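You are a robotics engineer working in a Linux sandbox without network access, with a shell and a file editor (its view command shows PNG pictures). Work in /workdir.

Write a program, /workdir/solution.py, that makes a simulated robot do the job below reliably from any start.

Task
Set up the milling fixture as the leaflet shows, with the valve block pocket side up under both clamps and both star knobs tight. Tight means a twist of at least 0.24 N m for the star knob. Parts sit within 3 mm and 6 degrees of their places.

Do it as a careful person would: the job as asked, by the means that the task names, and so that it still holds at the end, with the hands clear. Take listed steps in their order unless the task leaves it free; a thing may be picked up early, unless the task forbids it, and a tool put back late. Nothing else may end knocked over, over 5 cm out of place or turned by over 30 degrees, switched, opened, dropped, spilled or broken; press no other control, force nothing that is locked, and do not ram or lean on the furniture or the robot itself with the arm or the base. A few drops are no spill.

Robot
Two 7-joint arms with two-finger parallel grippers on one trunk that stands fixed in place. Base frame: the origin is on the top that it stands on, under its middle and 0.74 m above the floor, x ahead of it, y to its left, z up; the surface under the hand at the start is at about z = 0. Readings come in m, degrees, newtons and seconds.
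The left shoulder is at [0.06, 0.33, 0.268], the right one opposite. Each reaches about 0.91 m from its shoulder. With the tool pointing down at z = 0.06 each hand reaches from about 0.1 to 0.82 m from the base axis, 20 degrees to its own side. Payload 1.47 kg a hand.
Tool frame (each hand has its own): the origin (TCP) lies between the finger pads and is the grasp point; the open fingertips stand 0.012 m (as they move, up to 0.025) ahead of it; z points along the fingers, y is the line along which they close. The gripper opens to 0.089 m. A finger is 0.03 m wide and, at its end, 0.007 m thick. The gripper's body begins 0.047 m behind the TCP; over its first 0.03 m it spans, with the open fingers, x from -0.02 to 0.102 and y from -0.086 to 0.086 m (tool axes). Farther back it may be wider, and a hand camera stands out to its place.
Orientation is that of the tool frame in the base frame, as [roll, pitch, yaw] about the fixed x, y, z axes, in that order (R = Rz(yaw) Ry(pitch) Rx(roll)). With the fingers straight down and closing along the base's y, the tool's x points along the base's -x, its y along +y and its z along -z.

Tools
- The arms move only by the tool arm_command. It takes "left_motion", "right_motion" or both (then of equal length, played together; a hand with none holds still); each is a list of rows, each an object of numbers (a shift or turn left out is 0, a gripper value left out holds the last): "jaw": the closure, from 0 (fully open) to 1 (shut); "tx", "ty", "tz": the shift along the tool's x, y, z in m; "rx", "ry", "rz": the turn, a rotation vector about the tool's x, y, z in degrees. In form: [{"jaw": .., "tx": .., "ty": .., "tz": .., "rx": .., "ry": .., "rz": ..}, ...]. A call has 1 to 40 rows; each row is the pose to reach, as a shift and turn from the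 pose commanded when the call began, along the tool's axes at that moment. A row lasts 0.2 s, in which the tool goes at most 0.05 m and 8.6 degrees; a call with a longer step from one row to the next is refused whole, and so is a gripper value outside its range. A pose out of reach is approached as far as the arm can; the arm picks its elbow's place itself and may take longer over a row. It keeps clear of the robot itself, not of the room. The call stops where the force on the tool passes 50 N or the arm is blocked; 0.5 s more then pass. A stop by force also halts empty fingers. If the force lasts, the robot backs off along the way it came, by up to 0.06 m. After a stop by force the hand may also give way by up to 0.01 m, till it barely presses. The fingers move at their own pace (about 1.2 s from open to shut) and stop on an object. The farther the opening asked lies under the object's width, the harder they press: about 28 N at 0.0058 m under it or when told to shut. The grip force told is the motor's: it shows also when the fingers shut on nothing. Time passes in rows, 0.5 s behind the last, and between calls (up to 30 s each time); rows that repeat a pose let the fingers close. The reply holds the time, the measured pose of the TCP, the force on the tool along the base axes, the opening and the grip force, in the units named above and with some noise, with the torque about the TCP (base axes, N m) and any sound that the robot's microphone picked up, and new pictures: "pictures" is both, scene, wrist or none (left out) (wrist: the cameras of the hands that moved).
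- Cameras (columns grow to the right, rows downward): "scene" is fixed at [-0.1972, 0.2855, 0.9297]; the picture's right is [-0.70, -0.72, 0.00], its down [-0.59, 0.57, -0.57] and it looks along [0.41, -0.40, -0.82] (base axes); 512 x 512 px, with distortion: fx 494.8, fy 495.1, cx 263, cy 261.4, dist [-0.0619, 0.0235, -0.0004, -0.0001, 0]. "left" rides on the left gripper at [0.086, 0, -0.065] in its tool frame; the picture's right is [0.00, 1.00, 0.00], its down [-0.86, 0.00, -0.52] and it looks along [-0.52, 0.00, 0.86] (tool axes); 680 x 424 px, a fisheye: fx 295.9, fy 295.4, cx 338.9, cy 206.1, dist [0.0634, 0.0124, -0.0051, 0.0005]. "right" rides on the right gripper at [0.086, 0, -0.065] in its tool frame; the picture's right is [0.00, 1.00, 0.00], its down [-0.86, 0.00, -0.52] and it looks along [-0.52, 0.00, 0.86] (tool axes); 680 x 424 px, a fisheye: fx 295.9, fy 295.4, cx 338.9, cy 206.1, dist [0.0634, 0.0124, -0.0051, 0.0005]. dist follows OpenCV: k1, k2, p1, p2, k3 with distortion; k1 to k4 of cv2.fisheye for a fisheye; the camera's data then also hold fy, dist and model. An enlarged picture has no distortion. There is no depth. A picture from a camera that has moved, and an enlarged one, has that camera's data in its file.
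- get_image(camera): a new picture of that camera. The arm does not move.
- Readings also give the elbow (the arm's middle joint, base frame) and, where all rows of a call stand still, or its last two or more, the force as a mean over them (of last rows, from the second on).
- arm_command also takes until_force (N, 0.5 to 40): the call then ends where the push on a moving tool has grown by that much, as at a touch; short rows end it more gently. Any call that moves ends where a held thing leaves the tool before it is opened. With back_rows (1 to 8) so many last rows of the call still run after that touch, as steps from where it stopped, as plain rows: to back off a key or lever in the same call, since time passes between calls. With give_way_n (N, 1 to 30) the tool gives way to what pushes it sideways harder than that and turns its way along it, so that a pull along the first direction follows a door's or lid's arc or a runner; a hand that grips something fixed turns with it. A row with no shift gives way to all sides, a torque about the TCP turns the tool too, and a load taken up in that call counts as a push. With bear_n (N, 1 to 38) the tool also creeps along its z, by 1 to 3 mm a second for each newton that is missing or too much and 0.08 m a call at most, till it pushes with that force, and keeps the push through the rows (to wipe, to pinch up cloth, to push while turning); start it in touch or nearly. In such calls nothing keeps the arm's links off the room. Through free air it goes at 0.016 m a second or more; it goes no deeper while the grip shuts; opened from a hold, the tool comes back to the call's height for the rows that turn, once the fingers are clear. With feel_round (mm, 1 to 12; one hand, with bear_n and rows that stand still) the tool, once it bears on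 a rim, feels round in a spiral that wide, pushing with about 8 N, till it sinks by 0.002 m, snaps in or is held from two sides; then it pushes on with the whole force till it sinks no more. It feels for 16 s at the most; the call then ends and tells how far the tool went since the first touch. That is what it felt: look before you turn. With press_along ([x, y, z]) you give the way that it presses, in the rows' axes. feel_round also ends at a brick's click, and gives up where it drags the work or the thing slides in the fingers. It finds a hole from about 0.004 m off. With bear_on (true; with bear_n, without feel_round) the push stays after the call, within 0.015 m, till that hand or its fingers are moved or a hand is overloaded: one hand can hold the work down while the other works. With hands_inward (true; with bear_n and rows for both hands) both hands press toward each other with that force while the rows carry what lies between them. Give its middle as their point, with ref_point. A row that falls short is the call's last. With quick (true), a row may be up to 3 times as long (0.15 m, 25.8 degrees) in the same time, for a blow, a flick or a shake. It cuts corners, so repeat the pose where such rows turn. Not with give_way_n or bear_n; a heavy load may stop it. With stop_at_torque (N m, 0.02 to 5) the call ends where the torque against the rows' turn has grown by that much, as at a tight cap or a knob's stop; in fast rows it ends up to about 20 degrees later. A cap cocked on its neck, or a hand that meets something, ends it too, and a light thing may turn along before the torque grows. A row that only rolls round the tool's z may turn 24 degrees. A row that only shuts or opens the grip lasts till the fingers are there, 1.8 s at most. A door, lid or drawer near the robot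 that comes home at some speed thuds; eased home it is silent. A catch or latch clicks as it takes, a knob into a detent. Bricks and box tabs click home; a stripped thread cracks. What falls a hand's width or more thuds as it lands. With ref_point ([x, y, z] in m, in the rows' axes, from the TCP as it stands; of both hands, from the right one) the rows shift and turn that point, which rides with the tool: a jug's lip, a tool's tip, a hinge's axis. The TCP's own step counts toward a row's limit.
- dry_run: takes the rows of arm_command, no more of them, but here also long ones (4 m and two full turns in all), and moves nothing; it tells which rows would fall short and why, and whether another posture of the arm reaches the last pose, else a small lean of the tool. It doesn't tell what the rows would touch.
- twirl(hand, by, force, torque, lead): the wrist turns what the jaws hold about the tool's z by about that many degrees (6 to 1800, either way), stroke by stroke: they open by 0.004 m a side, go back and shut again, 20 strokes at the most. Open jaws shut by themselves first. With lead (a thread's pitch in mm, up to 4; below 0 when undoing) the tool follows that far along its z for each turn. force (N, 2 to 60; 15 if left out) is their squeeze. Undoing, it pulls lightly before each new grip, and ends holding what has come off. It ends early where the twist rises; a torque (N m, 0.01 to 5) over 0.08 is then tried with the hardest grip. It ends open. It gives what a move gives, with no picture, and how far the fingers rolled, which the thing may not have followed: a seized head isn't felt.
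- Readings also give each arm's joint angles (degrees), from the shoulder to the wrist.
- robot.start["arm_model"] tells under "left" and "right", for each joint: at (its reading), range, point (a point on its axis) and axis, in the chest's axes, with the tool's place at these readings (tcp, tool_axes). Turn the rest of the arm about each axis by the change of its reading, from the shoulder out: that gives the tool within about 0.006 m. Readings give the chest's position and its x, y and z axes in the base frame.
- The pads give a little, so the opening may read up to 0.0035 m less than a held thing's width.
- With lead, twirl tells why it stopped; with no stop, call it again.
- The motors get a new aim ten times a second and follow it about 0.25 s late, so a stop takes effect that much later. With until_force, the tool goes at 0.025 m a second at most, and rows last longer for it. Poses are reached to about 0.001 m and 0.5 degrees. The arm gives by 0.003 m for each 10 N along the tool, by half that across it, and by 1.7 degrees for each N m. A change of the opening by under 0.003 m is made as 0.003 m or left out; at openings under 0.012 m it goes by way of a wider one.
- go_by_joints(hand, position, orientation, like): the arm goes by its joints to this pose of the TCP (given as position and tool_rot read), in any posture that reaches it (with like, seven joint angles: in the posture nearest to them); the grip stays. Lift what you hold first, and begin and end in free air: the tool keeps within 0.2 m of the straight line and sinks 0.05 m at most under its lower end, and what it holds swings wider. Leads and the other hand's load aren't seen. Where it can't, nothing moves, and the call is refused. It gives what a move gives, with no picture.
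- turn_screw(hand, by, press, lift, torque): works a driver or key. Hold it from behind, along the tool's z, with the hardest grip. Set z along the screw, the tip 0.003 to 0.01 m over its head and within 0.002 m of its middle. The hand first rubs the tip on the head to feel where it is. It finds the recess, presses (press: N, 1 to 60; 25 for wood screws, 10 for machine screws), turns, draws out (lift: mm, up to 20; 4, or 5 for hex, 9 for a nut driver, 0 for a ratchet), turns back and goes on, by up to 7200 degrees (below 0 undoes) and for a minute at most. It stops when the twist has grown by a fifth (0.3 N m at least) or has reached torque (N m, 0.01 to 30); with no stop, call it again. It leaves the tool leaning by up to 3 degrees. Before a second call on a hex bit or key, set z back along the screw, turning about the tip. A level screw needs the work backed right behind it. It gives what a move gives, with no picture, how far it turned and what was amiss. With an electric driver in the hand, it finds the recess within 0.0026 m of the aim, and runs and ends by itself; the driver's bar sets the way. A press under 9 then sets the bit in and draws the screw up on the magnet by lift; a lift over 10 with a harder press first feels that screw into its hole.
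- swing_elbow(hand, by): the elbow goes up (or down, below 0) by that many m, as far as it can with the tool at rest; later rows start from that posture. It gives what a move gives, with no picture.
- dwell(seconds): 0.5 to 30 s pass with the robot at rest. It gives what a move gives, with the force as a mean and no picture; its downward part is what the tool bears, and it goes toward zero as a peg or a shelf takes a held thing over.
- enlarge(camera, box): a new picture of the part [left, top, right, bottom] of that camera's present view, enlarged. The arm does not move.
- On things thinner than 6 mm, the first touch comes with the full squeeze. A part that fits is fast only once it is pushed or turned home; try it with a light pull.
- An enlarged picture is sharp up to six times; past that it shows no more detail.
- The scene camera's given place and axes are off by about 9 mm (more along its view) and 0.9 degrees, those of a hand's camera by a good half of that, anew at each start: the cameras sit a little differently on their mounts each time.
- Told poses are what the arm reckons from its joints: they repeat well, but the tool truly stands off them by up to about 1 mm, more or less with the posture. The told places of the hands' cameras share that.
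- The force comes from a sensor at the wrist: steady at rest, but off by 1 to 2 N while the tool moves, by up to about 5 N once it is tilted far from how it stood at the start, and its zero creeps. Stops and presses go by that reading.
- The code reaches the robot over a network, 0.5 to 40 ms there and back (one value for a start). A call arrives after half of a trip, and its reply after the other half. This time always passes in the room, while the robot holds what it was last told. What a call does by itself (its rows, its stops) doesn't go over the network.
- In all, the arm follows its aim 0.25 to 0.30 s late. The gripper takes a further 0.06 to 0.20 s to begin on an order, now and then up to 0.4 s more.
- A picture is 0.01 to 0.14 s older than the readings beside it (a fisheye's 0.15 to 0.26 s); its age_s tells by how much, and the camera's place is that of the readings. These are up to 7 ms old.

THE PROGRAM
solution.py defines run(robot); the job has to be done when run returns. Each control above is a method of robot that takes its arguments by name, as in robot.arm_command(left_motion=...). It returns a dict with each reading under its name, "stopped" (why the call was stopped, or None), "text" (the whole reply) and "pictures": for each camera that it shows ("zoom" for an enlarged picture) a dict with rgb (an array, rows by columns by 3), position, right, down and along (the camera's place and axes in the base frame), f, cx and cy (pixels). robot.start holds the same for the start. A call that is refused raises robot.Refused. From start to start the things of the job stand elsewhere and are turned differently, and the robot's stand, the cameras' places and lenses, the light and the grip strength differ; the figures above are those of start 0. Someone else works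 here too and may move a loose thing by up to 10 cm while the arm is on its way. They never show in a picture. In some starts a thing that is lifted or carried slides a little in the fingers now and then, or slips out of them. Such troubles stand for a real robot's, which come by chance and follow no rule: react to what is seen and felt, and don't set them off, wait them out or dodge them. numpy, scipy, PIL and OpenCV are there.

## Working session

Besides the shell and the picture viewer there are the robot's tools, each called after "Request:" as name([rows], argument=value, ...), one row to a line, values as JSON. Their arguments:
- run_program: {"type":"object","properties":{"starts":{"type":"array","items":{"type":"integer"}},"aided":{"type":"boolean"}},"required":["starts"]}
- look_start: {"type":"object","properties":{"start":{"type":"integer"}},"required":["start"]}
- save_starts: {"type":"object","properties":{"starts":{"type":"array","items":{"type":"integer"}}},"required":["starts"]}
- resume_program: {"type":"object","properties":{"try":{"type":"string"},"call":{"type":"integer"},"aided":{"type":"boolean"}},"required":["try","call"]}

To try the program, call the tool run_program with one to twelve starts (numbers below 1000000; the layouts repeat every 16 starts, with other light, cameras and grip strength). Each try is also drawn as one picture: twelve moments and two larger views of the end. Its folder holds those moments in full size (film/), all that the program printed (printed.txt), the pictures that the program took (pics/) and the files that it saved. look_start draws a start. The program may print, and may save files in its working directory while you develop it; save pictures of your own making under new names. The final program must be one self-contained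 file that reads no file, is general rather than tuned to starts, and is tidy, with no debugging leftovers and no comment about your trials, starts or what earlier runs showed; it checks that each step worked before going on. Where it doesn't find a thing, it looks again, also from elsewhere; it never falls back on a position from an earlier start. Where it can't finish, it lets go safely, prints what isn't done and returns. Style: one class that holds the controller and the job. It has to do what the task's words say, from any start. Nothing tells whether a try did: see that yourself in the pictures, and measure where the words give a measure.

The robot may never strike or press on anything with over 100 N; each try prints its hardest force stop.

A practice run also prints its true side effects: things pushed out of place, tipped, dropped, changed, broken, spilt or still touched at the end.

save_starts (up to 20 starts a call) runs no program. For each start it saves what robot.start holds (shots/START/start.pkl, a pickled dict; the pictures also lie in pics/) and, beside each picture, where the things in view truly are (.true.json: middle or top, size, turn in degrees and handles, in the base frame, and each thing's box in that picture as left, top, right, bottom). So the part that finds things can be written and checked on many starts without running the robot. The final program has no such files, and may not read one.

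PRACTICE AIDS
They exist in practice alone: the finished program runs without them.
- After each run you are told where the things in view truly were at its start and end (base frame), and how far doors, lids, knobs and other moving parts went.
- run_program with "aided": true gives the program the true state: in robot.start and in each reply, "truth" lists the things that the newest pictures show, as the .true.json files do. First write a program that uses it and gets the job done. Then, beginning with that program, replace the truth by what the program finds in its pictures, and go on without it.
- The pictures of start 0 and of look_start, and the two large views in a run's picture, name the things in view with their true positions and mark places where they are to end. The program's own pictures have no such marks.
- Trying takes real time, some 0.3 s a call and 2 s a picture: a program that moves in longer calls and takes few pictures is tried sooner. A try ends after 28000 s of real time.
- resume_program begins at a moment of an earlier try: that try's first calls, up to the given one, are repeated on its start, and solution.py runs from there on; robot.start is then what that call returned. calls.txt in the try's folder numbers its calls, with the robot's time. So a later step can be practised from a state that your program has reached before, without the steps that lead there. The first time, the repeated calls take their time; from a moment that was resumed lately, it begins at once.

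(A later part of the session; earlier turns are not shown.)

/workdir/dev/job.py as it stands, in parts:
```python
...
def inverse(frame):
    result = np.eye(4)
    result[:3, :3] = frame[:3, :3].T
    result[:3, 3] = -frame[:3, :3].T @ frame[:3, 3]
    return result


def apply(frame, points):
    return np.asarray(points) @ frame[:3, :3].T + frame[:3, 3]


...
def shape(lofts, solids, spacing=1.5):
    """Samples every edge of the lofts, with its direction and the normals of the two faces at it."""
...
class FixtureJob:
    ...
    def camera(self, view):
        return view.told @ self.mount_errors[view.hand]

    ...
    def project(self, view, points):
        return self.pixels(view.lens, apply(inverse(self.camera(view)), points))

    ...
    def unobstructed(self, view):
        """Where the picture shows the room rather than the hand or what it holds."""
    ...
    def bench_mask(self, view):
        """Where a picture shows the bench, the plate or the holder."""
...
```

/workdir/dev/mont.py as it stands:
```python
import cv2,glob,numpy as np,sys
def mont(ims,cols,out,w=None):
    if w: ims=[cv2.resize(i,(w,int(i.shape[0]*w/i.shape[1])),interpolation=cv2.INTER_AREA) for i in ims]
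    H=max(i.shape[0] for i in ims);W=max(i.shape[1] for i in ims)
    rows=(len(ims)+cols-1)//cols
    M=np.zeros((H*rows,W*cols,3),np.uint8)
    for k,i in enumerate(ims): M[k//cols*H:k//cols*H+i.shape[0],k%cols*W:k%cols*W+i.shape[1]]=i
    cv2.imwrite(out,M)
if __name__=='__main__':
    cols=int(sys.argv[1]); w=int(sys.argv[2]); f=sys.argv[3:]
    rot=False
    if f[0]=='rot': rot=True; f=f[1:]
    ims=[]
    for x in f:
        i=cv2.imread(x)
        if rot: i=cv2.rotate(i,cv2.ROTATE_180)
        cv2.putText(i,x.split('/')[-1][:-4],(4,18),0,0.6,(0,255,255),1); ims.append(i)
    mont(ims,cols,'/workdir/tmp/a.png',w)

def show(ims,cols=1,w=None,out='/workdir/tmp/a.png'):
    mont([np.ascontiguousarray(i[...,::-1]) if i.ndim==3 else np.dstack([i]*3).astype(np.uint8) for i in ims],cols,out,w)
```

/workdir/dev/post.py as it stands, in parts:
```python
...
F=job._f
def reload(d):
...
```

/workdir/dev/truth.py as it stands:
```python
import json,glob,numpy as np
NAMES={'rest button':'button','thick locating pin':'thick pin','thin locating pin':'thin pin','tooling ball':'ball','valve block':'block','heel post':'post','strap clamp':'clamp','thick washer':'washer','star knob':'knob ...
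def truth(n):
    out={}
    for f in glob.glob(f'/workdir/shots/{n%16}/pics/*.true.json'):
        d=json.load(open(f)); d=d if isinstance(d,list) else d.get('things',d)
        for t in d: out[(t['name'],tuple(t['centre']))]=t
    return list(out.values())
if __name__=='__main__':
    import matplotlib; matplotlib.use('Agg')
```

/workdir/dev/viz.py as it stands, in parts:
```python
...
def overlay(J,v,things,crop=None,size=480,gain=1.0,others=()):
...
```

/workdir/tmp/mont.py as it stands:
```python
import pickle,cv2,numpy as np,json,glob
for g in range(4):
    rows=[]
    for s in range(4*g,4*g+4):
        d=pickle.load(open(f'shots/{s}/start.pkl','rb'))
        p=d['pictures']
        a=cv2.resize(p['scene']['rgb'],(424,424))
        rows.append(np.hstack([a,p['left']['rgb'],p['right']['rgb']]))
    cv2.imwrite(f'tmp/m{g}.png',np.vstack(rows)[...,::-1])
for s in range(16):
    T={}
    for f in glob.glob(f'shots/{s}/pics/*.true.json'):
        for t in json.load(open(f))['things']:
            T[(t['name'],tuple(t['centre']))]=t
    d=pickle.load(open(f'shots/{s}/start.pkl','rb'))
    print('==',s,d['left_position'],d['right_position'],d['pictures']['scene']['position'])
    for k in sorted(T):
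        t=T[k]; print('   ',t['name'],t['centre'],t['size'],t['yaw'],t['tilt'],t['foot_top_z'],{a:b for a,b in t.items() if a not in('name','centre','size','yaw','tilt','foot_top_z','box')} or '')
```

```bash
cd /workdir && cat src/60_handle.py 
```

```text
    # ------------------------------------------------------------------------------------- handling

    def check_hold(self, hand):
        """Raises Slipped, with the place, if the fingers have lost the part that they held."""
        held = self.held
        if held and held.hand == hand:
            if self.state["stopped"]:
                self.state = self.robot.dwell(seconds=0.5)
            if self.gap(hand) < held.gap - 4 * MM:
                self.held = None
                self.forget(held.part)
                place = apply(self.tool(hand) @ held.in_hand, held.part.shape.middle)
                self.set_gap(hand, self.gap(hand) + 6 * MM)
                self.rise(hand, 0.04)
                raise Slipped(place)

    def feel_to(self, hand, tool, force, stride):
        """Goes to a pose unless something pushes back first; tells how far from the pose the tool ended."""
        stopped = self.follow(hand, [tool], stride, until_force=force)  #dbg
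        log('    feel_to', (self.tool(hand)[:3, 3] - tool[:3, 3]) * 1000, stopped and stopped[:60], self.state[hand + "_wrist_force"])  #dbg
        return norm(self.tool(hand)[:3, 3] - tool[:3, 3])  #dbg
        self.follow(hand, [tool], stride, until_force=force)
        return norm(self.tool(hand)[:3, 3] - tool[:3, 3])

    def rise(self, hand, height):
        return self.move(hand, shifted(self.tool(hand), UP * height), 0.008)

    def stand_off(self, hand, tool, part, opening):
        """The pose, back along the fingers from a grasp, at which they are clear of the part and its neighbours."""
        tools = [backed(tool, way) for way in np.arange(0.025, 0.09, 0.005)]
        ahead = apply(inverse(tool) @ part.pose, part.shape.hull)[:, 2].min()
        clear = (self.clearance(hand, tools, opening)[0] > 0.012) & (np.arange(0.025, 0.09, 0.005) + ahead > fingertip(opening) + 0.012)
        return tools[clear.argmax() if clear.any() else 6]

    def close_up(self, hand, part, frame, margin, more=()):
        """An enlarged picture of a part at a pose, with a margin round it."""
        points = apply(frame, part.shape.hull)[:, None] + margin * np.r_[np.eye(3), -np.eye(3)]
        return self.photograph(hand, np.concatenate([points.reshape(-1, 3), *more]))

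    def lift_off(self, height):
        """Lifts the gripped part with a limited pull; false, with the part given up, if it is stuck.

        A knob on its stud that withstands a light pull has caught the thread, and stays gripped where it is.
        """
        held, tool = self.held, self.tool(self.held.hand)
        on_stud = held.part.kind == "knob" and held.part.stowed
        held.part.stowed = held.part.leaning = False
        if self.feel_to(held.hand, shifted(tool, UP * height), 8 if on_stud else 25, (1.5 if on_stud else 4) * MM) > 5 * MM:
            self.move(held.hand, tool, 4 * MM)
            held.threaded = on_stud
            self.held = held if on_stud else None
        return self.held is not None

    def pick(self, part, plan):
        """Takes a part as planned, after a last look from just before it; true if it is held."""
        hand = plan.hand
        self.set_gap(hand, plan.opening)
        above = self.stand_off(hand, plan.tool, part, plan.opening)
        if not self.travel(hand, above):
            self.failures.append((hand, plan.tool))
            return False
        view = self.close_up(hand, part, part.pose, 0.01)
        others = [self.plate, self.holder] + self.parts
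        frame = self.pinpoint([view], part, part.pose, others, 7 * MM)
        match = self.match(view, part, frame, others)
        log('  hover', frame, (apply(frame, part.shape.middle) - middle(part)) * 1000, match)  #dbg
        snap('hover', self, view, part, frame)  #dbg
        again = any(norm(tool[:3, 3] - plan.tool[:3, 3]) < 0.04 for _, tool in self.failures)
        if match.score < (0.45 if again else 0.6):
            self.phantoms += [(part.kind, middle(part))] * again
            self.failures.append((hand, plan.tool))
            self.forget(part)
            return False
        tool, above = (frame @ inverse(part.pose) @ one for one in (plan.tool, above))
        part.pose = frame
        self.move(hand, backed(above, -6 * MM), exact=True)
        if self.feel_to(hand, tool, 5, 5 * MM) < 2.5 * MM:
            self.move(hand, tool, exact=True)
            self.set_gap(hand, 0)
            log('  grip', self.gap(hand), plan.width, self.state[hand + "_grip_force"], self.state[hand + "_wrist_force"])  #dbg
            if abs(self.gap(hand) - plan.width) < 2.5 * MM:
                miss = (inverse(self.tool(hand)) @ tool)[:3, 3] * (1, 0, 1)
                self.held = Record(hand=hand, part=part, gap=self.gap(hand), in_hand=shifted(plan.in_hand, miss),
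                                   contact=plan.contact, threaded=False)
                if self.lift_off(plan.lift):
                    return True
            self.set_gap(hand, plan.opening)
            self.phantoms += [(part.kind, middle(part))] * again
            self.forget(part)
        self.move(hand, above, 0.01)
        self.failures.append((hand, plan.tool))
        return False

    def nudge(self, part, plan):
        """Pushes a part along the bench as planned; it then has to be found anew."""
        hand = plan.hand
        self.set_gap(hand, 0)
        if self.travel(hand, shifted(plan.tool, UP * 0.04)):
            self.move(hand, shifted(plan.tool, UP * 0.035), exact=True)
            if self.feel_to(hand, plan.tool, 5, 3 * MM) < 2.5 * MM:
                self.feel_to(hand, shifted(plan.tool, plan.way), 8, 3 * MM)
                self.move(hand, shifted(self.tool(hand), -unit(plan.way) * 4 * MM), 3 * MM)
                part.pose = shifted(part.pose, self.tool(hand)[:3, 3] - plan.tool[:3, 3])
            self.rise(hand, 0.04)
            self.forget(part)
        self.failures.append((hand, plan.tool))

    def measure_hold(self, views):
        """Finds how the held part truly sits between the pads; false if it takes another picture to tell.

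        Of two pictures with different backgrounds, poses far from the expected one are tried too.
        """
        held, pivot, others = self.held, pose(self.held.contact), [self.plate] + self.parts

        def moved(in_hand, values):
            return pivot @ twist(values) @ inverse(pivot) @ in_hand

        def surprise(in_hand):
            change = untwist(inverse(pivot) @ in_hand @ inverse(held.in_hand) @ pivot)
            return 0.012 * norm(change[:3]) / MM + 0.004 * np.degrees(norm(change[3:]))

        def fitted(rough, shift, turn):
            spread = np.r_[np.array([shift, 0.6, shift]) * MM, np.radians([0.4, turn, 0.4])]
            in_hand = moved(rough, self.settle(views, held.part, lambda values: [view.tool @ moved(rough, values) for view in views],
                                               spread, others))
            scores = [self.match(view, held.part, view.tool @ in_hand, others).score for view in views]
            return np.mean(scores) - surprise(in_hand), in_hand

        fits = [fitted(held.in_hand, 0.9, 1.5)]
        for view in views if len(views) > 1 else ():
            for way, span, turns in ((self.camera(view)[:3, 1], 3 * MM, range(-4, 5, 2)), (UP, 0.012, range(-60, 61, 4))):
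                frames = [view.tool @ moved(held.in_hand, (0, 0, 0, 0, turn, 0)) for turn in np.radians(turns)]
                found = self.sweep(view, held.part, frames, (way, view.tool[:3, 1] * 2 * MM / span), span, others, span / 15)
                found = [(score, inverse(view.tool) @ frame) for score, frame in found]
                found.sort(key=lambda entry: surprise(entry[1]) - entry[0])
                fits += [fitted(rough, 1.5, 3) for _, rough in found[:3]]
        score, in_hand = max(fits, key=lambda fit: fit[0])
        log('  in hand' + ' again' * (len(views) > 1), untwist(inverse(pivot) @ in_hand @ inverse(held.in_hand) @ pivot) * np.r_[[1000] * 3, [57.3] * 3], score, fits[0][0])  #dbg
        snap('hold', self, views[-1], held.part, views[-1].tool @ in_hand)  #dbg
        if score < (0.62 if len(views) == 1 else 0.33):
            return False
        held.in_hand = in_hand
        return True

    def present(self, goal):
        """Brings the held part over the best pose of a goal and measures it there; gives the choice, or None."""
        held = self.held
        for _ in range(5):
            choice = self.plan_place(goal)
            log('  place', choice)  #dbg
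            if choice is None:
                break
            if not self.travel(held.hand, shifted(choice.tool, UP * goal.lift)):
                self.failures.append((held.hand, choice.tool))
                continue
            mouth = choice.target @ pose(held.part.shape.middle)
            mouth = np.r_[mouth[:2, 3], apply(choice.target, held.part.shape.hull)[:, 2].min() + goal.lift - HOVER]
            choice.view = self.close_up(held.hand, held.part, self.tool(held.hand) @ held.in_hand, 0.008, [mouth + ring(0.014, 0)])
            before = held.in_hand
            if not self.measure_hold([choice.view]):
                self.rise(held.hand, 0.025)
                self.measure_hold([choice.view, self.close_up(held.hand, held.part, self.tool(held.hand) @ before, 0.012)])
            change = untwist(held.in_hand @ inverse(before))
            if norm(change[:3]) < 4 * MM and norm(change[3:]) < np.radians(5):
                return choice
        return None

    def release(self, opening, frame):
        """Lets go of the held part, which then rests at the given pose, and draws the hand clear of it."""
        held, self.held = self.held, None
        held.part.pose = frame
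        self.set_gap(held.hand, opening)
        self.move(held.hand, self.stand_off(held.hand, self.tool(held.hand), held.part, opening), 0.008)

    def put_down(self, goal):
        """Sets the held part on the bench, or topples it there; false if no pose of the goal can be reached."""
        hand, part = self.held.hand, self.held.part
        for last in (False, False, True):
            choice = self.present(goal)
            if choice is None:
                return False
            tool = choice.target @ inverse(self.held.in_hand)
            self.move(hand, shifted(tool, UP * (goal.lift - 3 * MM)), 0.008, exact=True)
            self.feel_to(hand, shifted(tool, -UP * 4 * MM), 3, 1.5 * MM)
            if last or self.tool(hand)[2, 3] - tool[2, 3] < 4 * MM:
                break
            self.rise(hand, goal.lift)
            goal.costs = goal.costs + 9 * (norm(goal.frames[:, :3, 3] - choice.target[:3, 3]) < 0.06)
        self.release(choice.opening, choice.target)
        if goal.topples:
            self.forget(part)
        return True

    def in_seat(self, view, part, target, depth):
        """A part's pose in line with its seat as a view shows it, and how well that matches."""
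        others = [self.plate] + self.parts
        frames = [shifted(target, UP * rise) @ pose(yaw=yaw) for rise in np.arange(-1 * MM, depth + 3 * MM, 0.7 * MM)
                  for yaw in (range(0, 60, 4) if part.kind == "knob" else (0,))]
        frames.sort(key=lambda frame: -self.match(view, part, frame, others).score)
        frames = [self.refine([view], part, frame, (0.6, 0.6, 1.5, 0.5, 0.5, 3), others) for frame in frames[:len(frames) // 40 + 3]]
        match, frame = max(((self.match(view, part, frame, others), frame) for frame in frames), key=lambda fit: fit[0].score)
        log('  seating', (apply(frame, part.shape.middle) - apply(target, part.shape.middle)) * 1000, match)  #dbg
        snap('seat', self, view, part, frame)  #dbg
        return Record(frame=frame, rise=frame[2, 3] - target[2, 3], score=match.score * min(1, match.share / 0.3))

    def seating(self, hand, part, target, depth):
        """How a part sits in its seat, from a new picture taken where the hand is."""
        view = self.close_up(hand, part, target, 0.008, [apply(target, part.shape.hull) + UP * depth])
        return self.in_seat(view, part, target, depth)

    def perched(self, views, seat):
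        """A part that hangs askew on the stud of a seat, as two views show it; or None."""
        part, others = self.thing(seat.kind, None), [self.plate] + self.parts
        tip = pose(np.r_[STUDS[int(seat.pose[0, 3] < 0)], STUD_TOP] * MM)
        hanging = inverse(tip) @ shifted(seat.pose, UP * (seat.depth - 3 * MM))
        frames = [self.plate.pose @ shifted(tip, -UP * sunk) @ pose(yaw=side, tilt=tilt) @ pose(yaw=yaw - side) @ hanging
                  for tilt in range(0, 50, 12) for side in range(0, 360 if tilt else 1, 30)
                  for sunk in np.arange(0, seat.depth if tilt < 20 else MM, 6 * MM)
                  for yaw in range(0, PERIODS.get(seat.kind, 1), 10)]
        for view, count in zip(views, (60, 10)):
            found = self.sweep(view, part, frames, self.camera(view)[:3, :2].T, 4 * MM, others, 0.9 * MM)
            frames = [frame for _, frame in found[:count]]
        for frame in frames:
            frame = self.refine(views, part, frame, (2, 2, 2, 6, 6, 6), others)
            merit = min(self.match(view, part, frame, others).score for view in views)
            if merit > part.merit:
                part.pose, part.merit = frame, merit
        part.stowed, part.leaning = seat.kind != "knob", True
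        log('  perched', part.pose, part.merit)  #dbg
        return part if part.merit > 0.55 and not self.phantom(part) else None

    def two_views(self, part, slant, rise=0.0):
        """Close pictures of a part, and of the space up to a rise above it, from two sides as far as they are reached."""
        points = np.concatenate([apply(part.pose, part.shape.hull) + shift for shift in (-0.008, 0.008, UP * rise)])
        views = []
        for _ in range(2):
            yaws = [yaw_and_lean(view.tool)[0] for view in views]
            views += filter(None, [self.look_from(self.unlike(self.viewpoints(middle(part), 0.2, slant), yaws), points)])
        return views

    def check_seat(self, seat):
        """Looks whether a stray part has got into a seat, wholly or part of the way; gives it or None."""
        part = self.thing(seat.kind, self.plate.pose @ seat.pose)
        views = self.two_views(part, 35, seat.depth)
        found = [self.in_seat(view, part, self.plates[view.hand] @ seat.pose, seat.depth) for view in views]
        rises = [fit.rise for fit in found]
        if found and np.mean([fit.score for fit in found]) > 0.6 and np.ptp(rises) < 2.5 * MM:
            part.pose, part.stowed = found[-1].frame, True
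            part.seated = np.mean(rises) < SEAT_TOLERANCE and part.kind != "knob"
        else:
            part = self.perched(views, seat) if len(views) == 2 and seat.kind in ON_STUDS else None
        self.parts += filter(None, [part])
        return part

    def twirl(self, hand, way):
        """Turns the knob between the jaws some turns in (1) or out (-1); true if the twist rose to the full torque."""
        self.state = self.robot.twirl(hand=hand, by=1800 * way, force=20, torque=KNOB_TORQUE * (1 if way > 0 else 2),
                                      lead=KNOB_PITCH * way)
        log('    twirl', self.state["clock"], self.tool(hand), self.gap(hand), self.state["text"].split("chest axes")[-1][50:].replace("\n", "|"))  #dbg
        return "rose to the torque" in (self.state["stopped"] or "")

    def screw_down(self, hand, part, target, seat):
        """Runs a knob that sits on its stud down till it is tight; false if it came off, or jammed and was undone."""
        held, self.held = self.held, None
        part.pose = target
        for _ in range(8):
            tight = self.twirl(hand, 1)
            fit = self.seating(hand, part, target, seat.depth)
            if fit.score < 0.5:
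                break
            part.pose = fit.frame
            if tight and fit.rise < 1.5 * MM:
                return True
            yaw = heading(fit.frame[:3, 0])
            yaw += 60 * round(wrap(yaw_and_lean(self.tool(hand))[0] - yaw) / 60)
            self.move(hand, tool_pose(fit.frame[:3, 3] + UP * held.in_hand[2, 3], yaw), 4 * MM, exact=True)
            if tight:
                self.twirl(hand, -1)
                if abs(self.gap(hand) - held.gap) < 3 * MM:
                    self.held = held
                    return False
        self.forget(part)
        return False

    def press_in(self, hand, part, target, seat):
        """Lets go of a part once it is seen or felt to be home; true if it then still sits there."""
        short = (self.tool(hand) @ self.held.in_hand @ pose(part.shape.middle))[2, 3] - apply(target, part.shape.middle)[2]
        fit = self.seating(hand, part, target, seat.depth)
        if (fit.rise if fit.score > 0.6 else max(short, -short - 4 * MM)) > SEAT_TOLERANCE:
            return False
        self.release(self.held.opening, target)
        fit = self.seating(hand, part, target, seat.depth)
        if fit.score > 0.5 and fit.rise < SEAT_TOLERANCE:
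            return True
        self.forget(part)
        return False

    def lower(self, goal):
        """Brings the held part down into its seat, feeling for it if need be; gives the seat's pose, or None."""
        hand, choice = self.held.hand, self.present(goal)
        if choice is None:
            return None
        plate = self.refine([choice.view], self.plate, self.plates[hand], (1.2, 1.2, 0, 0, 0, 0), self.parts)
        log('  plate', (plate[:3, 3] - self.plates[hand][:3, 3]) * 1000, self.match(choice.view, self.plate, plate, self.parts))  #dbg
        target = plate @ inverse(self.plate.pose) @ choice.target
        tool = target @ inverse(self.held.in_hand)
        self.held.opening = choice.opening
        self.move(hand, shifted(tool, UP * (goal.seat.depth + 4 * MM)), 0.01, exact=True)
        self.feel_to(hand, shifted(tool, -UP * 5 * MM), 10, 1.5 * MM)
        if self.tool(hand)[2, 3] - tool[2, 3] > 1.5 * MM:
            self.command(hand, [{}] * 3, bear_n=12, feel_round=4, press_along=(-self.tool(hand)[2, :3]).tolist())
            log('    feel', (self.tool(hand)[:3, 3] - tool[:3, 3]) * 1000, self.state["text"].split("chest axes")[-1][50:].replace("\n", "|"))  #dbg
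            self.check_hold(hand)
        return target

    def insert(self, goal):
        """Sets the held part into its seat and lets go; true if it is then seen to sit there."""
        held, seat = self.held, goal.seat
        for _ in range(3):
            target = self.plates[held.hand] @ seat.pose if held.threaded else self.lower(goal)
            if target is None:
                break
            held.part.seated = (self.screw_down if seat.kind == "knob" else self.press_in)(held.hand, held.part, target, seat)
            tool, held.threaded = target @ inverse(held.in_hand), False
            way_up = max(0.01, tool[2, 3] + goal.lift - self.tool(held.hand)[2, 3])
            if self.held and not self.lift_off(way_up):
                self.set_gap(held.hand, held.opening)
                self.forget(held.part)
            if self.held is None:
                self.rise(held.hand, way_up)
                break
            self.failures.append((held.hand, tool))
        return held.part.seated
```

```bash
cd /workdir && cat src/70_job.py src/99_run.py dev/post.py dev/main.py dev/dbg.py dev/drop.py
```

```text
    # -------------------------------------------------------------------------------------- the job

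    def plan_way_clear(self, part, seat):
        """A loose neighbour that keeps the hand from a part, with a plan to move it away; or None."""
        near = [other for other in self.loose() if other is not part and norm(middle(other) - middle(part)) < 0.14]
        parts, self.parts = self.parts, [other for other in self.parts if not any(other is one for one in near)]
        helps = near and self.plan(part, self.bench_goal(part, seat, self.rests_ahead(part)[-1]), 12.0)
        self.parts = parts
        if helps:
            cloud = apply(helps.tool, np.concatenate(self.hand_points(helps.opening)))
            for other in sorted(near, key=lambda other: distance(other.shape.solids, apply(inverse(other.pose), cloud)).min()):
                plan = self.plan(other, self.bench_goal(other, seat, self.rests_ahead(other)[-1], middle(part)), 12.0)
                log('  BLOCKER', other.kind, other.pose, plan and plan.tool)  #dbg
                if plan:
                    return other, plan
        return None

    def look_closer(self, part, slant):
        """Places a part anew from two close pictures; if they don't show it, it is searched for."""
        views, others = self.two_views(part, slant), [self.plate, self.holder] + self.parts
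        if views:
            part.pose = self.pinpoint(views, part, part.pose, others)
            log('  CLOSER', part.kind, part.pose, [self.match(view, part, part.pose, others).score for view in views])  #dbg
            if max(self.match(view, part, part.pose, others).score for view in views) < 0.45:
                self.phantoms.append((part.kind, middle(part)))
                self.forget(part)
                self.find_missing(middle(part), (0.09, 0.09))

    def next_move(self, seat):
        """The nearest loose part that suits a seat and can be grasped, with its plan; else a move that frees one.

        If there is neither, the parts are looked at more closely and planned for again.
        """
        place = (self.plate.pose @ seat.pose)[:3, 3]
        for slant in (10, 25, None):
            wanted = sorted(self.loose(seat.kind), key=lambda part: norm(middle(part) - place))
            if not wanted:
                raise Unfinished(f"no {seat.kind} was found")
            for part in wanted:
                plan = self.plan_next(part, seat)
                log(self.state["clock"], seat.kind, part.pose, plan and (plan.hand, 'direct' if plan.goal.seat else 'RELAY', plan.cost, plan.tool, plan.opening, plan.in_hand))  #dbg
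                if plan:
                    return part, plan
            for part in wanted:
                move = self.plan_way_clear(part, seat) or (part, self.plan_nudge(part))
                log('  NUDGE?', move[1])  #dbg
                if move[1]:
                    return move
            for part in wanted if slant else ():
                self.look_closer(part, slant)
        raise Unfinished(f"the {seat.kind} cannot be grasped where it lies")

    def set_aside(self, seat):
        """Puts the held part on the bench, in any way that it rests; if need be, it falls the last millimetres."""
        part = self.held.part
        for drop in (0, 0.006, 0.015):
            for rest in ((0, 0), (90, 0), (180, 0), (90, 90), (45, 0)):
                goal = self.bench_goal(part, seat, rest)
                goal.frames[:, 2, 3] += drop
                goal.topples = drop > 0 or rest != (0, 0)
                if self.put_down(goal):
                    return
        raise Unfinished(f"the {part.kind} could not be put down")

    def plan_ahead(self, seats):
        """A part that the fixture would hem in before its turn, with a plan to move it away and its seat; or None."""
        parts, built = self.parts, [self.thing(seat.kind, self.plate.pose @ seat.pose) for seat in seats]
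        for part in self.loose():
            if overlap(part, self.plate) > -0.1:
                last = max(k for k, seat in enumerate(seats) if seat.kind == part.kind)
                goal = self.bench_goal(part, seats[last], self.rests_ahead(part)[-1])
                self.parts = [part] + built[:last]
                later = self.plan(part, goal, 12.0)
                self.parts = parts
                if later is None or later.cost > 7:
                    limit = later.cost - 2 if later else 12.0
                    plan = self.plan(part, goal, limit) or self.plan(part, goal, limit, thorough=True)
                    log('  AHEAD', part.kind, part.pose, later and later.cost, plan and (plan.cost, plan.hand, plan.tool))  #dbg
                    if plan:
                        return part, plan, seats[last]
        return None

    def carry_out(self, part, plan, seat):
        """Makes a planned move, and looks for what gets lost in it; true if the seat is then filled."""
        try:
            if plan.goal is None:
                self.nudge(part, plan)
            elif self.pick(part, plan):
                if plan.goal.seat is None:
                    seat.relays += 1
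                    self.put_down(plan.goal)
                elif self.insert(plan.goal):
                    return True
                if self.held:
                    self.set_aside(seat)
            focus = middle(part)
        except Slipped as slip:
            focus = slip.args[0]
            log('  SLIPPED', self.state["clock"], focus)  #dbg
        for reach in (0.02, np.inf):
            if seat.kind in self.missing() and norm((focus - (self.plate.pose @ seat.pose)[:3, 3])[:2]) < reach:
                part = self.check_seat(seat)
                if part and part.seated:
                    return True
            self.find_missing(focus, (0.09, 0.09))
        return False

    def fill(self, seat):
        """Brings a part of the right kind into a seat."""
        if not any(self.carry_out(*self.next_move(seat), seat) for _ in range(14)):
            raise Unfinished(f"the {seat.kind} would not go into its seat")

    def find_missing(self, focus, spread):
        """Searches till no part is missing; if that fails, the places taken for phantoms count again."""
        if self.missing():
            self.search(focus, np.array(spread))
        if self.missing():
            self.phantoms = []

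    def withdraw(self):
        """Sets down what a hand still holds, and takes both hands clear of the work."""
        if self.held:
            hand = self.held.hand
            try:
                self.feel_to(hand, shifted(self.tool(hand), -UP * self.tool(hand)[2, 3]), 3, 5 * MM)
                self.release(min(FULL_GAP, self.held.gap + 0.012), self.tool(hand) @ self.held.in_hand)
            except Slipped:
                print("A part has slipped from the hand.")
        for hand in HANDS:
            self.park(hand)

    def run(self):
        seats = [Record(kind=kind, pose=pose(np.array(place) * MM, yaw), depth=depth * MM, relays=0)
                 for kind, place, yaw, depth in SEATS]
        try:
            self.survey()
            for _ in range(2):
                self.find_missing(self.plate.pose[:3, 3], (0.2, 0.3))
                self.hunting = True
            for part in self.parts: log('found', part.kind, part.pose, part.merit)  #dbg
            for _ in range(5):
                move = self.plan_ahead(seats)
                if move is None:
                    break
                self.carry_out(*move)
            while seats:
                self.fill(seats[0])
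                seats.pop(0)
            print("The fixture is set up and both knobs are tight.")
        except (Unfinished, self.robot.Refused) as reason:
            print(f"Not done: {reason}. Still to be fitted: {', '.join(seat.kind for seat in seats)}.")
        self.withdraw()


def run(robot):
    FixtureJob(robot).run()
from viz import *
import job
F=job._f
def reload(d):
    V,state=pickle.load(open(f'/workdir/runs/{d}/job.pkl','rb'))
    J=FixtureJob.__new__(FixtureJob); vars(J).update(state)
    for k,d in (("body",[]),("guards",[]),("parked_arms",{})): vars(J).setdefault(k,d)
    for t in J.body+J.guards+list(J.parked_arms.values())+[J.plate,J.holder,J.leaflet]+J.parts+([J.held.part] if J.held else []):
        if t is not None: t.shape=SHAPES.get(t.kind)
    J.hand_clouds={}
    for k in ('wary','hunting'): vars(J).setdefault(k,False)
    for t in J.parts+[p for v in V for p in v.parts]+[J.plate,J.holder]: vars(t).setdefault('leaning',False)
    for v in V:
        v.lens['rgb']=cv2.imdecode(v.lens['rgb'],1)
        for p in v.parts+([v.held.part] if v.held else []): p.shape=SHAPES[p.kind]
    return J,V
def seats(): return [Record(kind=kind, pose=pose(np.array(place) * MM, yaw), depth=depth * MM, relays=0) for kind, place, yaw, depth in SEATS]
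def desc(pl):
    return None if pl is None else f"{pl.hand} c={pl.cost:.2f} w={pl.width*1000:.0f} pick {F(pl.pick.tool)} {pl.pick.cost:.1f} o={pl.pick.opening*1000:.0f} place {F(pl.place.tool)} {pl.place.cost:.1f}"


def run(robot):
    LOG.append(1)
    import faulthandler, resource
    hang = open('hang.txt', 'w')
    class Spy:
        Refused = robot.Refused; start = robot.start
        def __getattr__(self, name):
            def call(**k):
                faulthandler.dump_traceback_later(240, file=hang)
                r = getattr(robot, name)(**k)
                t = r.get('text', '')
                for line in t.split('\n'):
                    if any(w in line.lower() for w in ('sound', 'heard', 'thud', 'crack', 'click')): log('    SOUND', r.get('clock'), name, line)
                return r
            return call
    J = FixtureJob(Spy())
    views = []
    shoot = J.photograph
    def keep(*a, **k):
        v = shoot(*a, **k)
        w = Record(**{**vars(v), 'cache': {}})
        w.lens = {**v.lens, 'rgb': cv2.imencode('.png', v.lens['rgb'])[1]}
        if w.held: w.held = Record(**{**vars(w.held), 'part': Record(**{**vars(w.held.part), 'shape': None})})
        w.parts = [Record(**{**vars(p), 'shape': None}) for p in J.parts]
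        w.holder = J.holder and J.holder.pose
        w.clock = J.state['clock']
        log('      [view', len(views), ']', resource.getrusage(0).ru_maxrss // 1000, 'MB')
        views.append(w); return v
    J.photograph = keep
    if 'tamper' in globals(): tamper(J)
    t = time.process_time()
    try:
        J.run()
    except Exception:
        log(traceback.format_exc()); print(traceback.format_exc())
    faulthandler.cancel_dump_traceback_later()
    text = open('log.txt').read()
    print('seated', sum(p.seated for p in J.parts), 'views', len(views), 'cpu', round(time.process_time() - t), 'MB', resource.getrusage(0).ru_maxrss // 1000,
          {w: text.count(w) for w in ('SLIPPED', 'RELAY', 'NOT THERE', 'NOT OUT', 'NO ROUTE', 'REFUSED', 'STOP J', 'SOUND', ' feel [', 'NUDGE', 'FREE', 'BLOCKER', 'in hand again') if w in text})
    del J.photograph
    for k in [k for k, v in vars(J).items() if callable(v)]: delattr(J, k)
    J.robot = None; J.doubts = []
    pickle.dump((views, vars(J)), open('job.pkl', 'wb'))


import pickle, time, traceback, os
np.set_printoptions(suppress=True, linewidth=200, precision=4)
LOG = []
def _f(x):
    if isinstance(x, Record): return '{' + ' '.join(f'{k}={_f(v)}' for k, v in vars(x).items()) + '}'
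    if isinstance(x, dict): return '{' + ' '.join(f'{k}={_f(v)}' for k, v in x.items()) + '}'
    if isinstance(x, np.ndarray) and x.shape == (4, 4): return f'<{(x[:3, 3] * 1000).round(1)} yaw {yaw_and_lean(x)[0]:.1f} lean {yaw_and_lean(x)[1]:.1f}>' if x[2, 2] < 0 else f'<{(x[:3, 3] * 1000).round(1)} yaw {heading(x[:3, 0]):.1f} z {x[:3, 2].round(3)}>'
    if isinstance(x, (float, np.floating)): return f'{x:.4g}'
    if isinstance(x, (tuple, list)): return '(' + ', '.join(map(_f, x)) + ')'
    return str(x)
def log(*a):
    line = ' '.join(map(_f, a))
    if os.environ.get('SHOWLOG'): print(line)
    elif LOG:
        with open('log.txt', 'a') as f: f.write(line + '\n')
SNAPS = []
def snap(tag, J, v, thing, frame):
    if not LOG: return
    im = v.lens['rgb']; s = 400 / im.shape[1]
    out = cv2.resize(im, None, fx=s, fy=s, interpolation=cv2.INTER_AREA)
    out = (255 * (out / 255.) ** 0.7).astype(np.uint8)
    o = J.outline(v, thing, frame, J.things() if tag != 'hold' else (), limit=300)
    if len(o.points):
        for x, y in (J.project(v, apply(frame, o.points)) + 0.5) * s - 0.5:
            if 0 <= x < 400 and 0 <= y < 400: cv2.circle(out, (int(x * 16), int(y * 16)), 8, (0, 255, 0), -1, cv2.LINE_AA, 4)
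    cv2.putText(out, f'{len(SNAPS)} {tag} {thing.kind}', (4, 16), 0, 0.55, (255, 255, 0), 1)
    cv2.imwrite(f's{len(SNAPS):03d}_{tag}.jpg', out[..., ::-1])
    log('      [snap', len(SNAPS), ']')
    SNAPS.append(1)


def tamper(J):
    rng = np.random.default_rng(int(abs(J.state['left_position'][0] * 1e4 + J.state['right_position'][1] * 1e4)) + SEED)
    st = Record(held=None, u=None, done=set(), goal=None)
    command, by_joints, pick, search = J.command, J.by_joints, J.pick, J.search
    def pick2(part, plan):
        st.u = None
        ok = pick(part, plan)
        key = (part.kind, sum(p.seated for p in J.parts))
        if ok and key not in st.done and plan.goal.seat:
            st.done.add(key)
            if rng.random() < ODDS.get(part.kind, 0.4):
                st.u, st.a, st.b = rng.uniform(*URANGE), plan.tool[:2, 3], plan.place.tool[:2, 3]
        return ok
    def past(p): return norm(p[:2] - st.a) / (norm(p[:2] - st.a) + norm(p[:2] - st.b) + 1e-9) > st.u
    def command2(hand, rows, **o):
        if st.u is not None and J.held and 'tx' in rows[0]:
            t = J.tool(hand)
            k = next((k for k, r in enumerate(rows) if past(apply(t, (r['tx'], r['ty'], r['tz'])))), None)
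            if k is not None:
                st.u = None; jaw = 1 - (J.held.gap + 0.008) / FULL_GAP
                rows = [dict(r, jaw=jaw) if i >= k else r for i, r in enumerate(rows[:k + 3])]
                command(hand, rows, **o); command(hand, [{}] * 2); log('  DROP', J.held.part.kind, J.tool(hand))
                J.set_gap(hand, 0); return None
        return command(hand, rows, **o)
    def by_joints2(hand, tool, angles):
        r = by_joints(hand, tool, angles)
        if st.u is not None and J.held and past(J.tool(hand)[:3, 3]):
            st.u = None; log('  DROP', J.held.part.kind, J.tool(hand))
            J.set_gap(hand, J.held.gap + 0.008); command(hand, [{}] * 2); J.set_gap(hand, 0); J.check_hold(hand)
        return r
    def search2(*a, **k):
        kinds = J.missing()
        if len(kinds) < 4:
            for t in J.robot.get_image(camera='scene').get('truth', []):
                if any(kind.split()[-1] in t['name'] and kind.split()[0] in t['name'] for kind in kinds): log('   TRUTH', t['name'], np.array(t['centre']) * 1000, 'tilt', t.get('tilt'), 'yaw', t.get('yaw'))
        search(*a, **k); log('   SEARCHED', J.state['clock'], J.missing())
    J.command, J.by_joints, J.pick, J.search = command2, by_joints2, pick2, search2
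```

```bash
cd /workdir && ls runs/032_start46 | head -30; sed -n 370,460p runs/032_start46/log.txt | cut -c1-220; cat dev/t36.py; cat dev/viz.py
```

```text
calls.txt
film
film.png
hang.txt
job.pkl
log.txt
pics
printed.txt
s000_hover.jpg
s001_hold.jpg
s002_hover.jpg
s003_hover.jpg
s004_hold.jpg
s005_hold.jpg
s006_hover.jpg
s007_hold.jpg
s008_seat.jpg
s009_seat.jpg
s010_hover.jpg
s011_hold.jpg
s012_hover.jpg
s013_hold.jpg
s014_hover.jpg
s015_hold.jpg
s016_seat.jpg
s017_seat.jpg
s018_hover.jpg
s019_seat.jpg
s020_seat.jpg
solution.py
      [view 47 ] 374 MB
  seating [ 0.0593 -0.2463  0.3695] {score=0.8915 share=0.786 length=98.28}
      [snap 17 ]
510.3 button <[ 520.  -328.7    0. ] yaw 100.0 z [0. 0. 1.]> (right, direct, 2.471, <[ 520.  -328.7   39.8] yaw -0.0 lean 0.0>, 0.028, <[ 0.   0.  39.8] yaw 0.0 lean 0.0>)
      [view 48 ] 374 MB
  hover <[ 520.4 -327.7    0.1] yaw 100.0 z [ 0. -0.  1.]> [0.4099 1.0361 0.0982] {score=0.8375 share=1 length=130.1}
      [snap 18 ]
    feel_to [ 0.0901 -0.7864  0.4109] None (-0.4, 0.5, 0.1)
  grip 0.016 0.016 28.1 (-0.3, 0.4, 0.1)
    feel_to [-0.4 -0.2 -0.3] None (-0.2, 0.4, -0.3)
  place {tool=<[279.6  97.2  57. ] yaw 90.1 lean 0.0> cost=0.5436 index=0 opening=0.028 target=<[279.6  97.2  17. ] yaw 90.1 z [-0. -0.  1.]>}
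    SOUND 529.6 go_by_joints heard: thud
    STOP J 529.6 stopped (right hand): the held thing left the tool; the commanded pose is now the measured one <[452.7 -69.5 136. ] yaw 47.6 lean -0.3>
  SLIPPED 533.7 [ 0.4557 -0.0746  0.1084]
tile [ 0.46   -0.0887  0.    ] 1 {'button'}
      [view 49 ] 374 MB
tile [ 0.36   -0.0687  0.    ] 0.3808 {'button'}
      [view 50 ] 374 MB
tile [ 0.16   -0.1487  0.    ] 0.2532 {'button'}
      [view 51 ] 374 MB
  blob [0.0422 0.0371 0.025 ] 13 False False None
tile [ 0.5    -0.3087  0.    ] 0.2157 {'button'}
      [view 52 ] 374 MB
tile [0.32   0.1913 0.    ] 0.1779 {'button'}
      [view 53 ] 374 MB
inspect [0.0422 0.0371 0.025 ]
      [view 54 ] 374 MB
  blob [ 0.0326 -0.0951  0.025 ] 365 False False None
inspect [ 0.0326 -0.0951  0.025 ]
    NO ROUTE right <[ 73.4  89.3 186.9] yaw 59.9 lean -10.3> <[  58.  -109.3  194.4] yaw -30.0 lean 0.0>
    FREE right <[ 73.4  89.3 186.9] yaw 59.9 lean -10.3> <[167.3 -27.7 306.9] yaw 59.9 lean 0.0>
      [view 55 ] 374 MB
  blob [0.0459 0.0331 0.025 ] 16 False False None
tile [0.36   0.5313 0.    ] 0.1492 {'button'}
      [view 56 ] 374 MB
  blob [0.515  0.4243 0.025 ] 42 False False None
  blob [0.3117 0.2841 0.025 ] 24 False False None
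inspect [0.515  0.4243 0.025 ]
      [view 57 ] 374 MB
      guess thin pin [-1. -0. -0.] [0.5092 0.4158 0.004 ] {score=0.2798 share=1 length=93.82} 0.9535 0.7224
      guess thick pin [-1. -0. -0.] [0.5258 0.4155 0.006 ] {score=0.2596 share=1 length=114.8} 1 0.7036
  blob [0.5106 0.4253 0.025 ] 91 True True None
inspect [0.3117 0.2841 0.025 ]
      [view 58 ] 374 MB
tile [0.14   0.5513 0.    ] 0.1201 {'button'}
      [view 59 ] 374 MB
tile [0.16   0.1513 0.    ] 0.0987 {'button'}
      [view 60 ] 374 MB
  blob [ 0.0389 -0.0517  0.025 ] 266 False False None
inspect [ 0.0389 -0.0517  0.025 ]
      [view 61 ] 374 MB
  blob [0.0139 0.0643 0.025 ] 124 True False None
inspect [0.0139 0.0643 0.025 ]
      [view 62 ] 374 MB
tile [ 0.26   -0.3487  0.    ] 0.08515 {'button'}
      [view 63 ] 374 MB
  blob [ 0.236  -0.2522  0.025 ] 22 True False None
tile [ 0.16   -0.4487  0.    ] 0.0655 {'button'}
      [view 64 ] 374 MB
  blob [ 0.1138 -0.2849  0.025 ] 239 True False None
inspect [ 0.1138 -0.2849  0.025 ]
      [view 65 ] 374 MB
tile [0.54   0.6713 0.    ] 0.05905 {'button'}
      [view 66 ] 374 MB
inspect [ 0.236  -0.2522  0.025 ]
      [view 67 ] 374 MB
inspect [0.5106 0.4253 0.025 ]
      [view 68 ] 374 MB
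inspect [0.3117 0.2841 0.025 ]
      [view 69 ] 374 MB
inspect [0.0139 0.0643 0.025 ]
      [view 70 ] 374 MB
inspect [0.0422 0.0371 0.025 ]
      [view 71 ] 374 MB
  blob [ 0.0614 -0.0298  0.025 ] 1954 True False None
inspect [ 0.0614 -0.0298  0.025 ]
      [view 72 ] 374 MB
  blob [0.0638 0.0761 0.025 ] 567 False False None
inspect [0.0638 0.0761 0.025 ]
      [view 73 ] 374 MB
  blob [ 0.0247 -0.0582  0.025 ] 143 False False None
inspect [0.0638 0.0761 0.025 ]
      [view 74 ] 374 MB
inspect [ 0.0614 -0.0298  0.025 ]
      [view 75 ] 374 MB
inspect [ 0.0389 -0.0517  0.025 ]
      [view 76 ] 374 MB
inspect [ 0.0326 -0.0951  0.025 ]
      [view 77 ] 374 MB
inspect [ 0.236  -0.2522  0.025 ]
    NO ROUTE left <[ -10.1 -137.2  185.9] yaw -135.2 lean -9.7> <[ 259.9 -228.   193. ] yaw -135.0 lean 20.0>
from post import *
for run,kind in (('030_start12','post'),('030_start15','washer')):
    J,V=reload(run); self=J
    part=[p for p in J.loose(kind)][0]
    print(run,F(part.pose),'in plate',apply(inverse(J.plate.pose),middle(part)),'holder',F(J.holder.pose),J.failures and len(J.failures))
    centre, skin = middle(part), apply(part.pose, part.shape.skin)
    floor, top, lengths = self.floor(part, part.pose), skin[:, 2].max(), np.arange(1, 16) * 0.01
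    for turn in range(0,360,15):
        course = pose(yaw=heading(part.pose[:3, 2] + 0.01 * part.pose[:3, 0]) + turn); way=course[:3,0]
        rooms = self.room("left", skin + UP * 2 * MM + lengths[:, None, None] * way, [part], table=False)
        if rooms[0]>-0.004: print(turn,heading(way).round(),(rooms*1000).round(1))
    ims=[overlay(J,v,[part,J.holder],(middle(part),0.07),400,1.3) for v in V if v.lens.get('model')!='fisheye' and J.match(v,part,part.pose).share>0.6][-4:]
    cv2.imwrite(f'/workdir/tmp/{kind}.png',np.hstack(ims)[...,::-1])
a,b=cv2.imread('/workdir/tmp/post.png'),cv2.imread('/workdir/tmp/washer.png'); w=max(a.shape[1],b.shape[1])
cv2.imwrite('/workdir/tmp/a.png',np.vstack([np.pad(x,((0,0),(0,w-x.shape[1]),(0,0))) for x in (a,b)]))
import sys,pickle,time,json,glob; sys.path.insert(0,'/workdir/dev')
from job import *
from mont import show
np.set_printoptions(suppress=True,linewidth=170,precision=4)
def overlay(J,v,things,crop=None,size=480,gain=1.0,others=()):
    im=v.lens['rgb']
    if crop is None: x0,y0,s=0,0,size/im.shape[1]; H=int(im.shape[0]*s)
    else:
        c=J.project(v,crop[0]); r=crop[1]*J.scale(v,crop[0]); x0,y0=c-r; s=size/2/r; H=size
    M=np.array([[s,0,-x0*s],[0,s,-y0*s]])
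    out=cv2.warpAffine(im,M,(size,H),flags=cv2.INTER_CUBIC)
    out=(255*(out/255.*gain).clip(0,1)**0.75).astype(np.uint8)
    for t in things:
        o=J.outline(v,t,t.pose,others,limit=2000)
        if len(o.points)==0: continue
        p=(J.project(v,apply(t.pose,o.points))-(x0,y0))*s
        for x,y in p:
            if 0<=x<size and 0<=y<H: cv2.circle(out,(int(x*16),int(y*16)),8,(0,255,0),-1,cv2.LINE_AA,4)
    return out
def load(d):
    V,start=pickle.load(open(d+'/survey.pkl','rb'))
    J=FixtureJob(Record(start=start)); return J,V
def fmt(f): return None if f is None else f"{(f[:3,3]*1000).round(1)} yaw {heading(f[:3,0]):.2f} z {f[:3,2].round(4)}"
import os
def prepared(d):
    J,V=load(d)
    over=[v for v in V if v.tag=='over']
    for v in over:
        f=J.spot_plate(v)
        if f is not None: J.plate=J.thing('plate',f); break
    for h in HANDS: J.calibrate(h,[v for v in V if v.tag=='cal' and v.hand==h])
    for v in V: v.cache={}
    return J,V
from truth import truth,NAMES
def furnished(d):
    J,V=prepared(d); over=[v for v in V if v.tag=='over']
    J.leaflet=J.thing('leaflet',J.spot_leaflet(over)[1])
    hs=[h for h in (J.spot_holder(v) for v in over) if h is not None]
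    J.holder=J.thing('holder',hs[-1])
    return J,V
def true_parts(J,n):
    out=[]
    for t in truth(n):
        k=NAMES[t['name']]
        if k in RESTS:
            f=resting(k,(t['centre'][0],t['centre'][1],max(0,t['foot_top_z'][0]) if t['tilt']==0 else 0),t['yaw'],t['tilt'])
            out.append(J.thing(k,f)); out[-1].t=t
    return out
```

```bash
cd /workdir/dev && cat > t38.py <<'E'
from post import *
J,V=reload('032_start46')
p=np.array([0.480,0.029,0.011])
print(F(J.leaflet.pose), apply(inverse(J.leaflet.pose),p), F(J.plate.pose))
ims=[]
for k,v in enumerate(V):
    if k<49: continue
    px=J.project(v,p)
    H,W=v.lens['rgb'].shape[:2]
    if 10<px[0]<W-10 and 10<px[1]<H-10 and apply(inverse(J.camera(v)),p)[2]>0:
        im=overlay(J,v,[J.leaflet],(p,0.09),400,1.2)
        print(k,px,J.bench_mask(v)[int(px[1]),int(px[0])], J.unobstructed(v)[int(px[1]),int(px[0])])
        ims.append(im)
ims=ims[:8]
while len(ims)%4: ims.append(0*ims[0])
cv2.imwrite('/workdir/tmp/a.png',np.vstack([np.hstack(ims[i:i+4]) for i in range(0,len(ims),4)])[...,::-1])
E
python3 t38.py
```

```text
<[449.  206.2   5.6] yaw 3.8 z [-0.87 -0.06  0.49]> [ 0.0142 -0.1789 -0.0136] <[279.5 151.3  -0. ] yaw 90.1 z [-0. -0.  1.]>
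49 [167.6926 223.5104] False 1.0
50 [291.6776  66.9099] False 1.0
85 [167.0213 225.0754] False 1.0
86 [294.8338  64.7591] False 1.0
```

View /workdir/tmp/a.png

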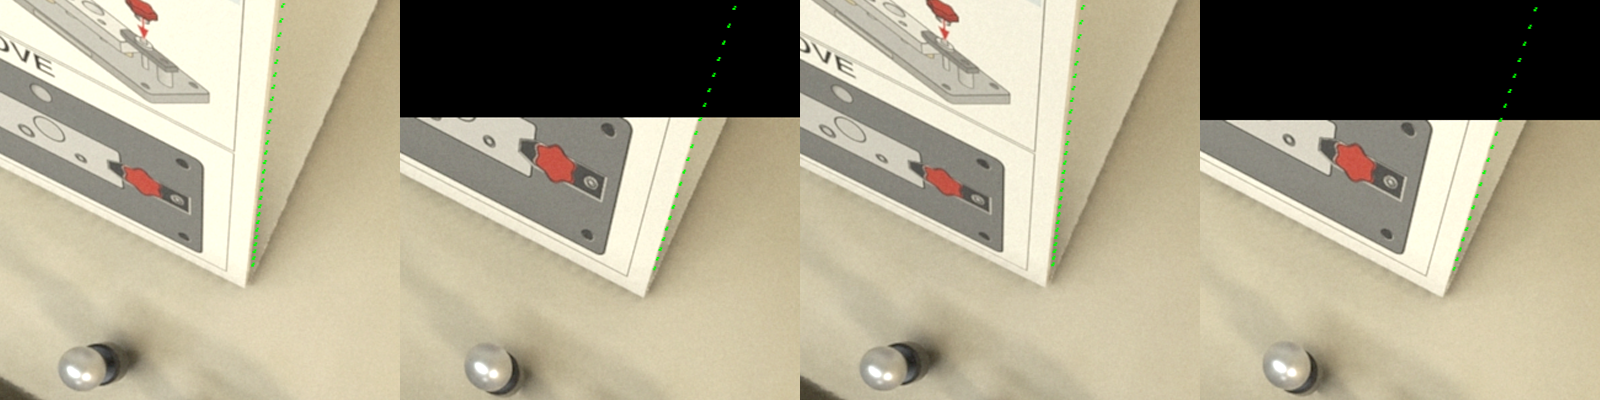

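```bash
cd /workdir && ls runs/032_start46/film; cat runs/032_start46/printed.txt | tail -5
```

```text
00_0s.png
01_39s.png
02_79s.png
03_107s.png
04_167s.png
05_261s.png
06_367s.png
07_510s.png
08_702s.png
09_821s.png
10_964s.png
11_1074s.png
Not done: no button was found. Still to be fitted: button, thick pin, thin pin, block, post, post, clamp, clamp, washer, washer, knob, knob, ball.
seated 2 views 119 cpu 173 MB 374 {'SLIPPED': 2, 'RELAY': 4, 'NO ROUTE': 4, 'STOP J': 1, 'SOUND': 2, ' feel [': 1, 'FREE': 4, 'in hand again': 1}
```

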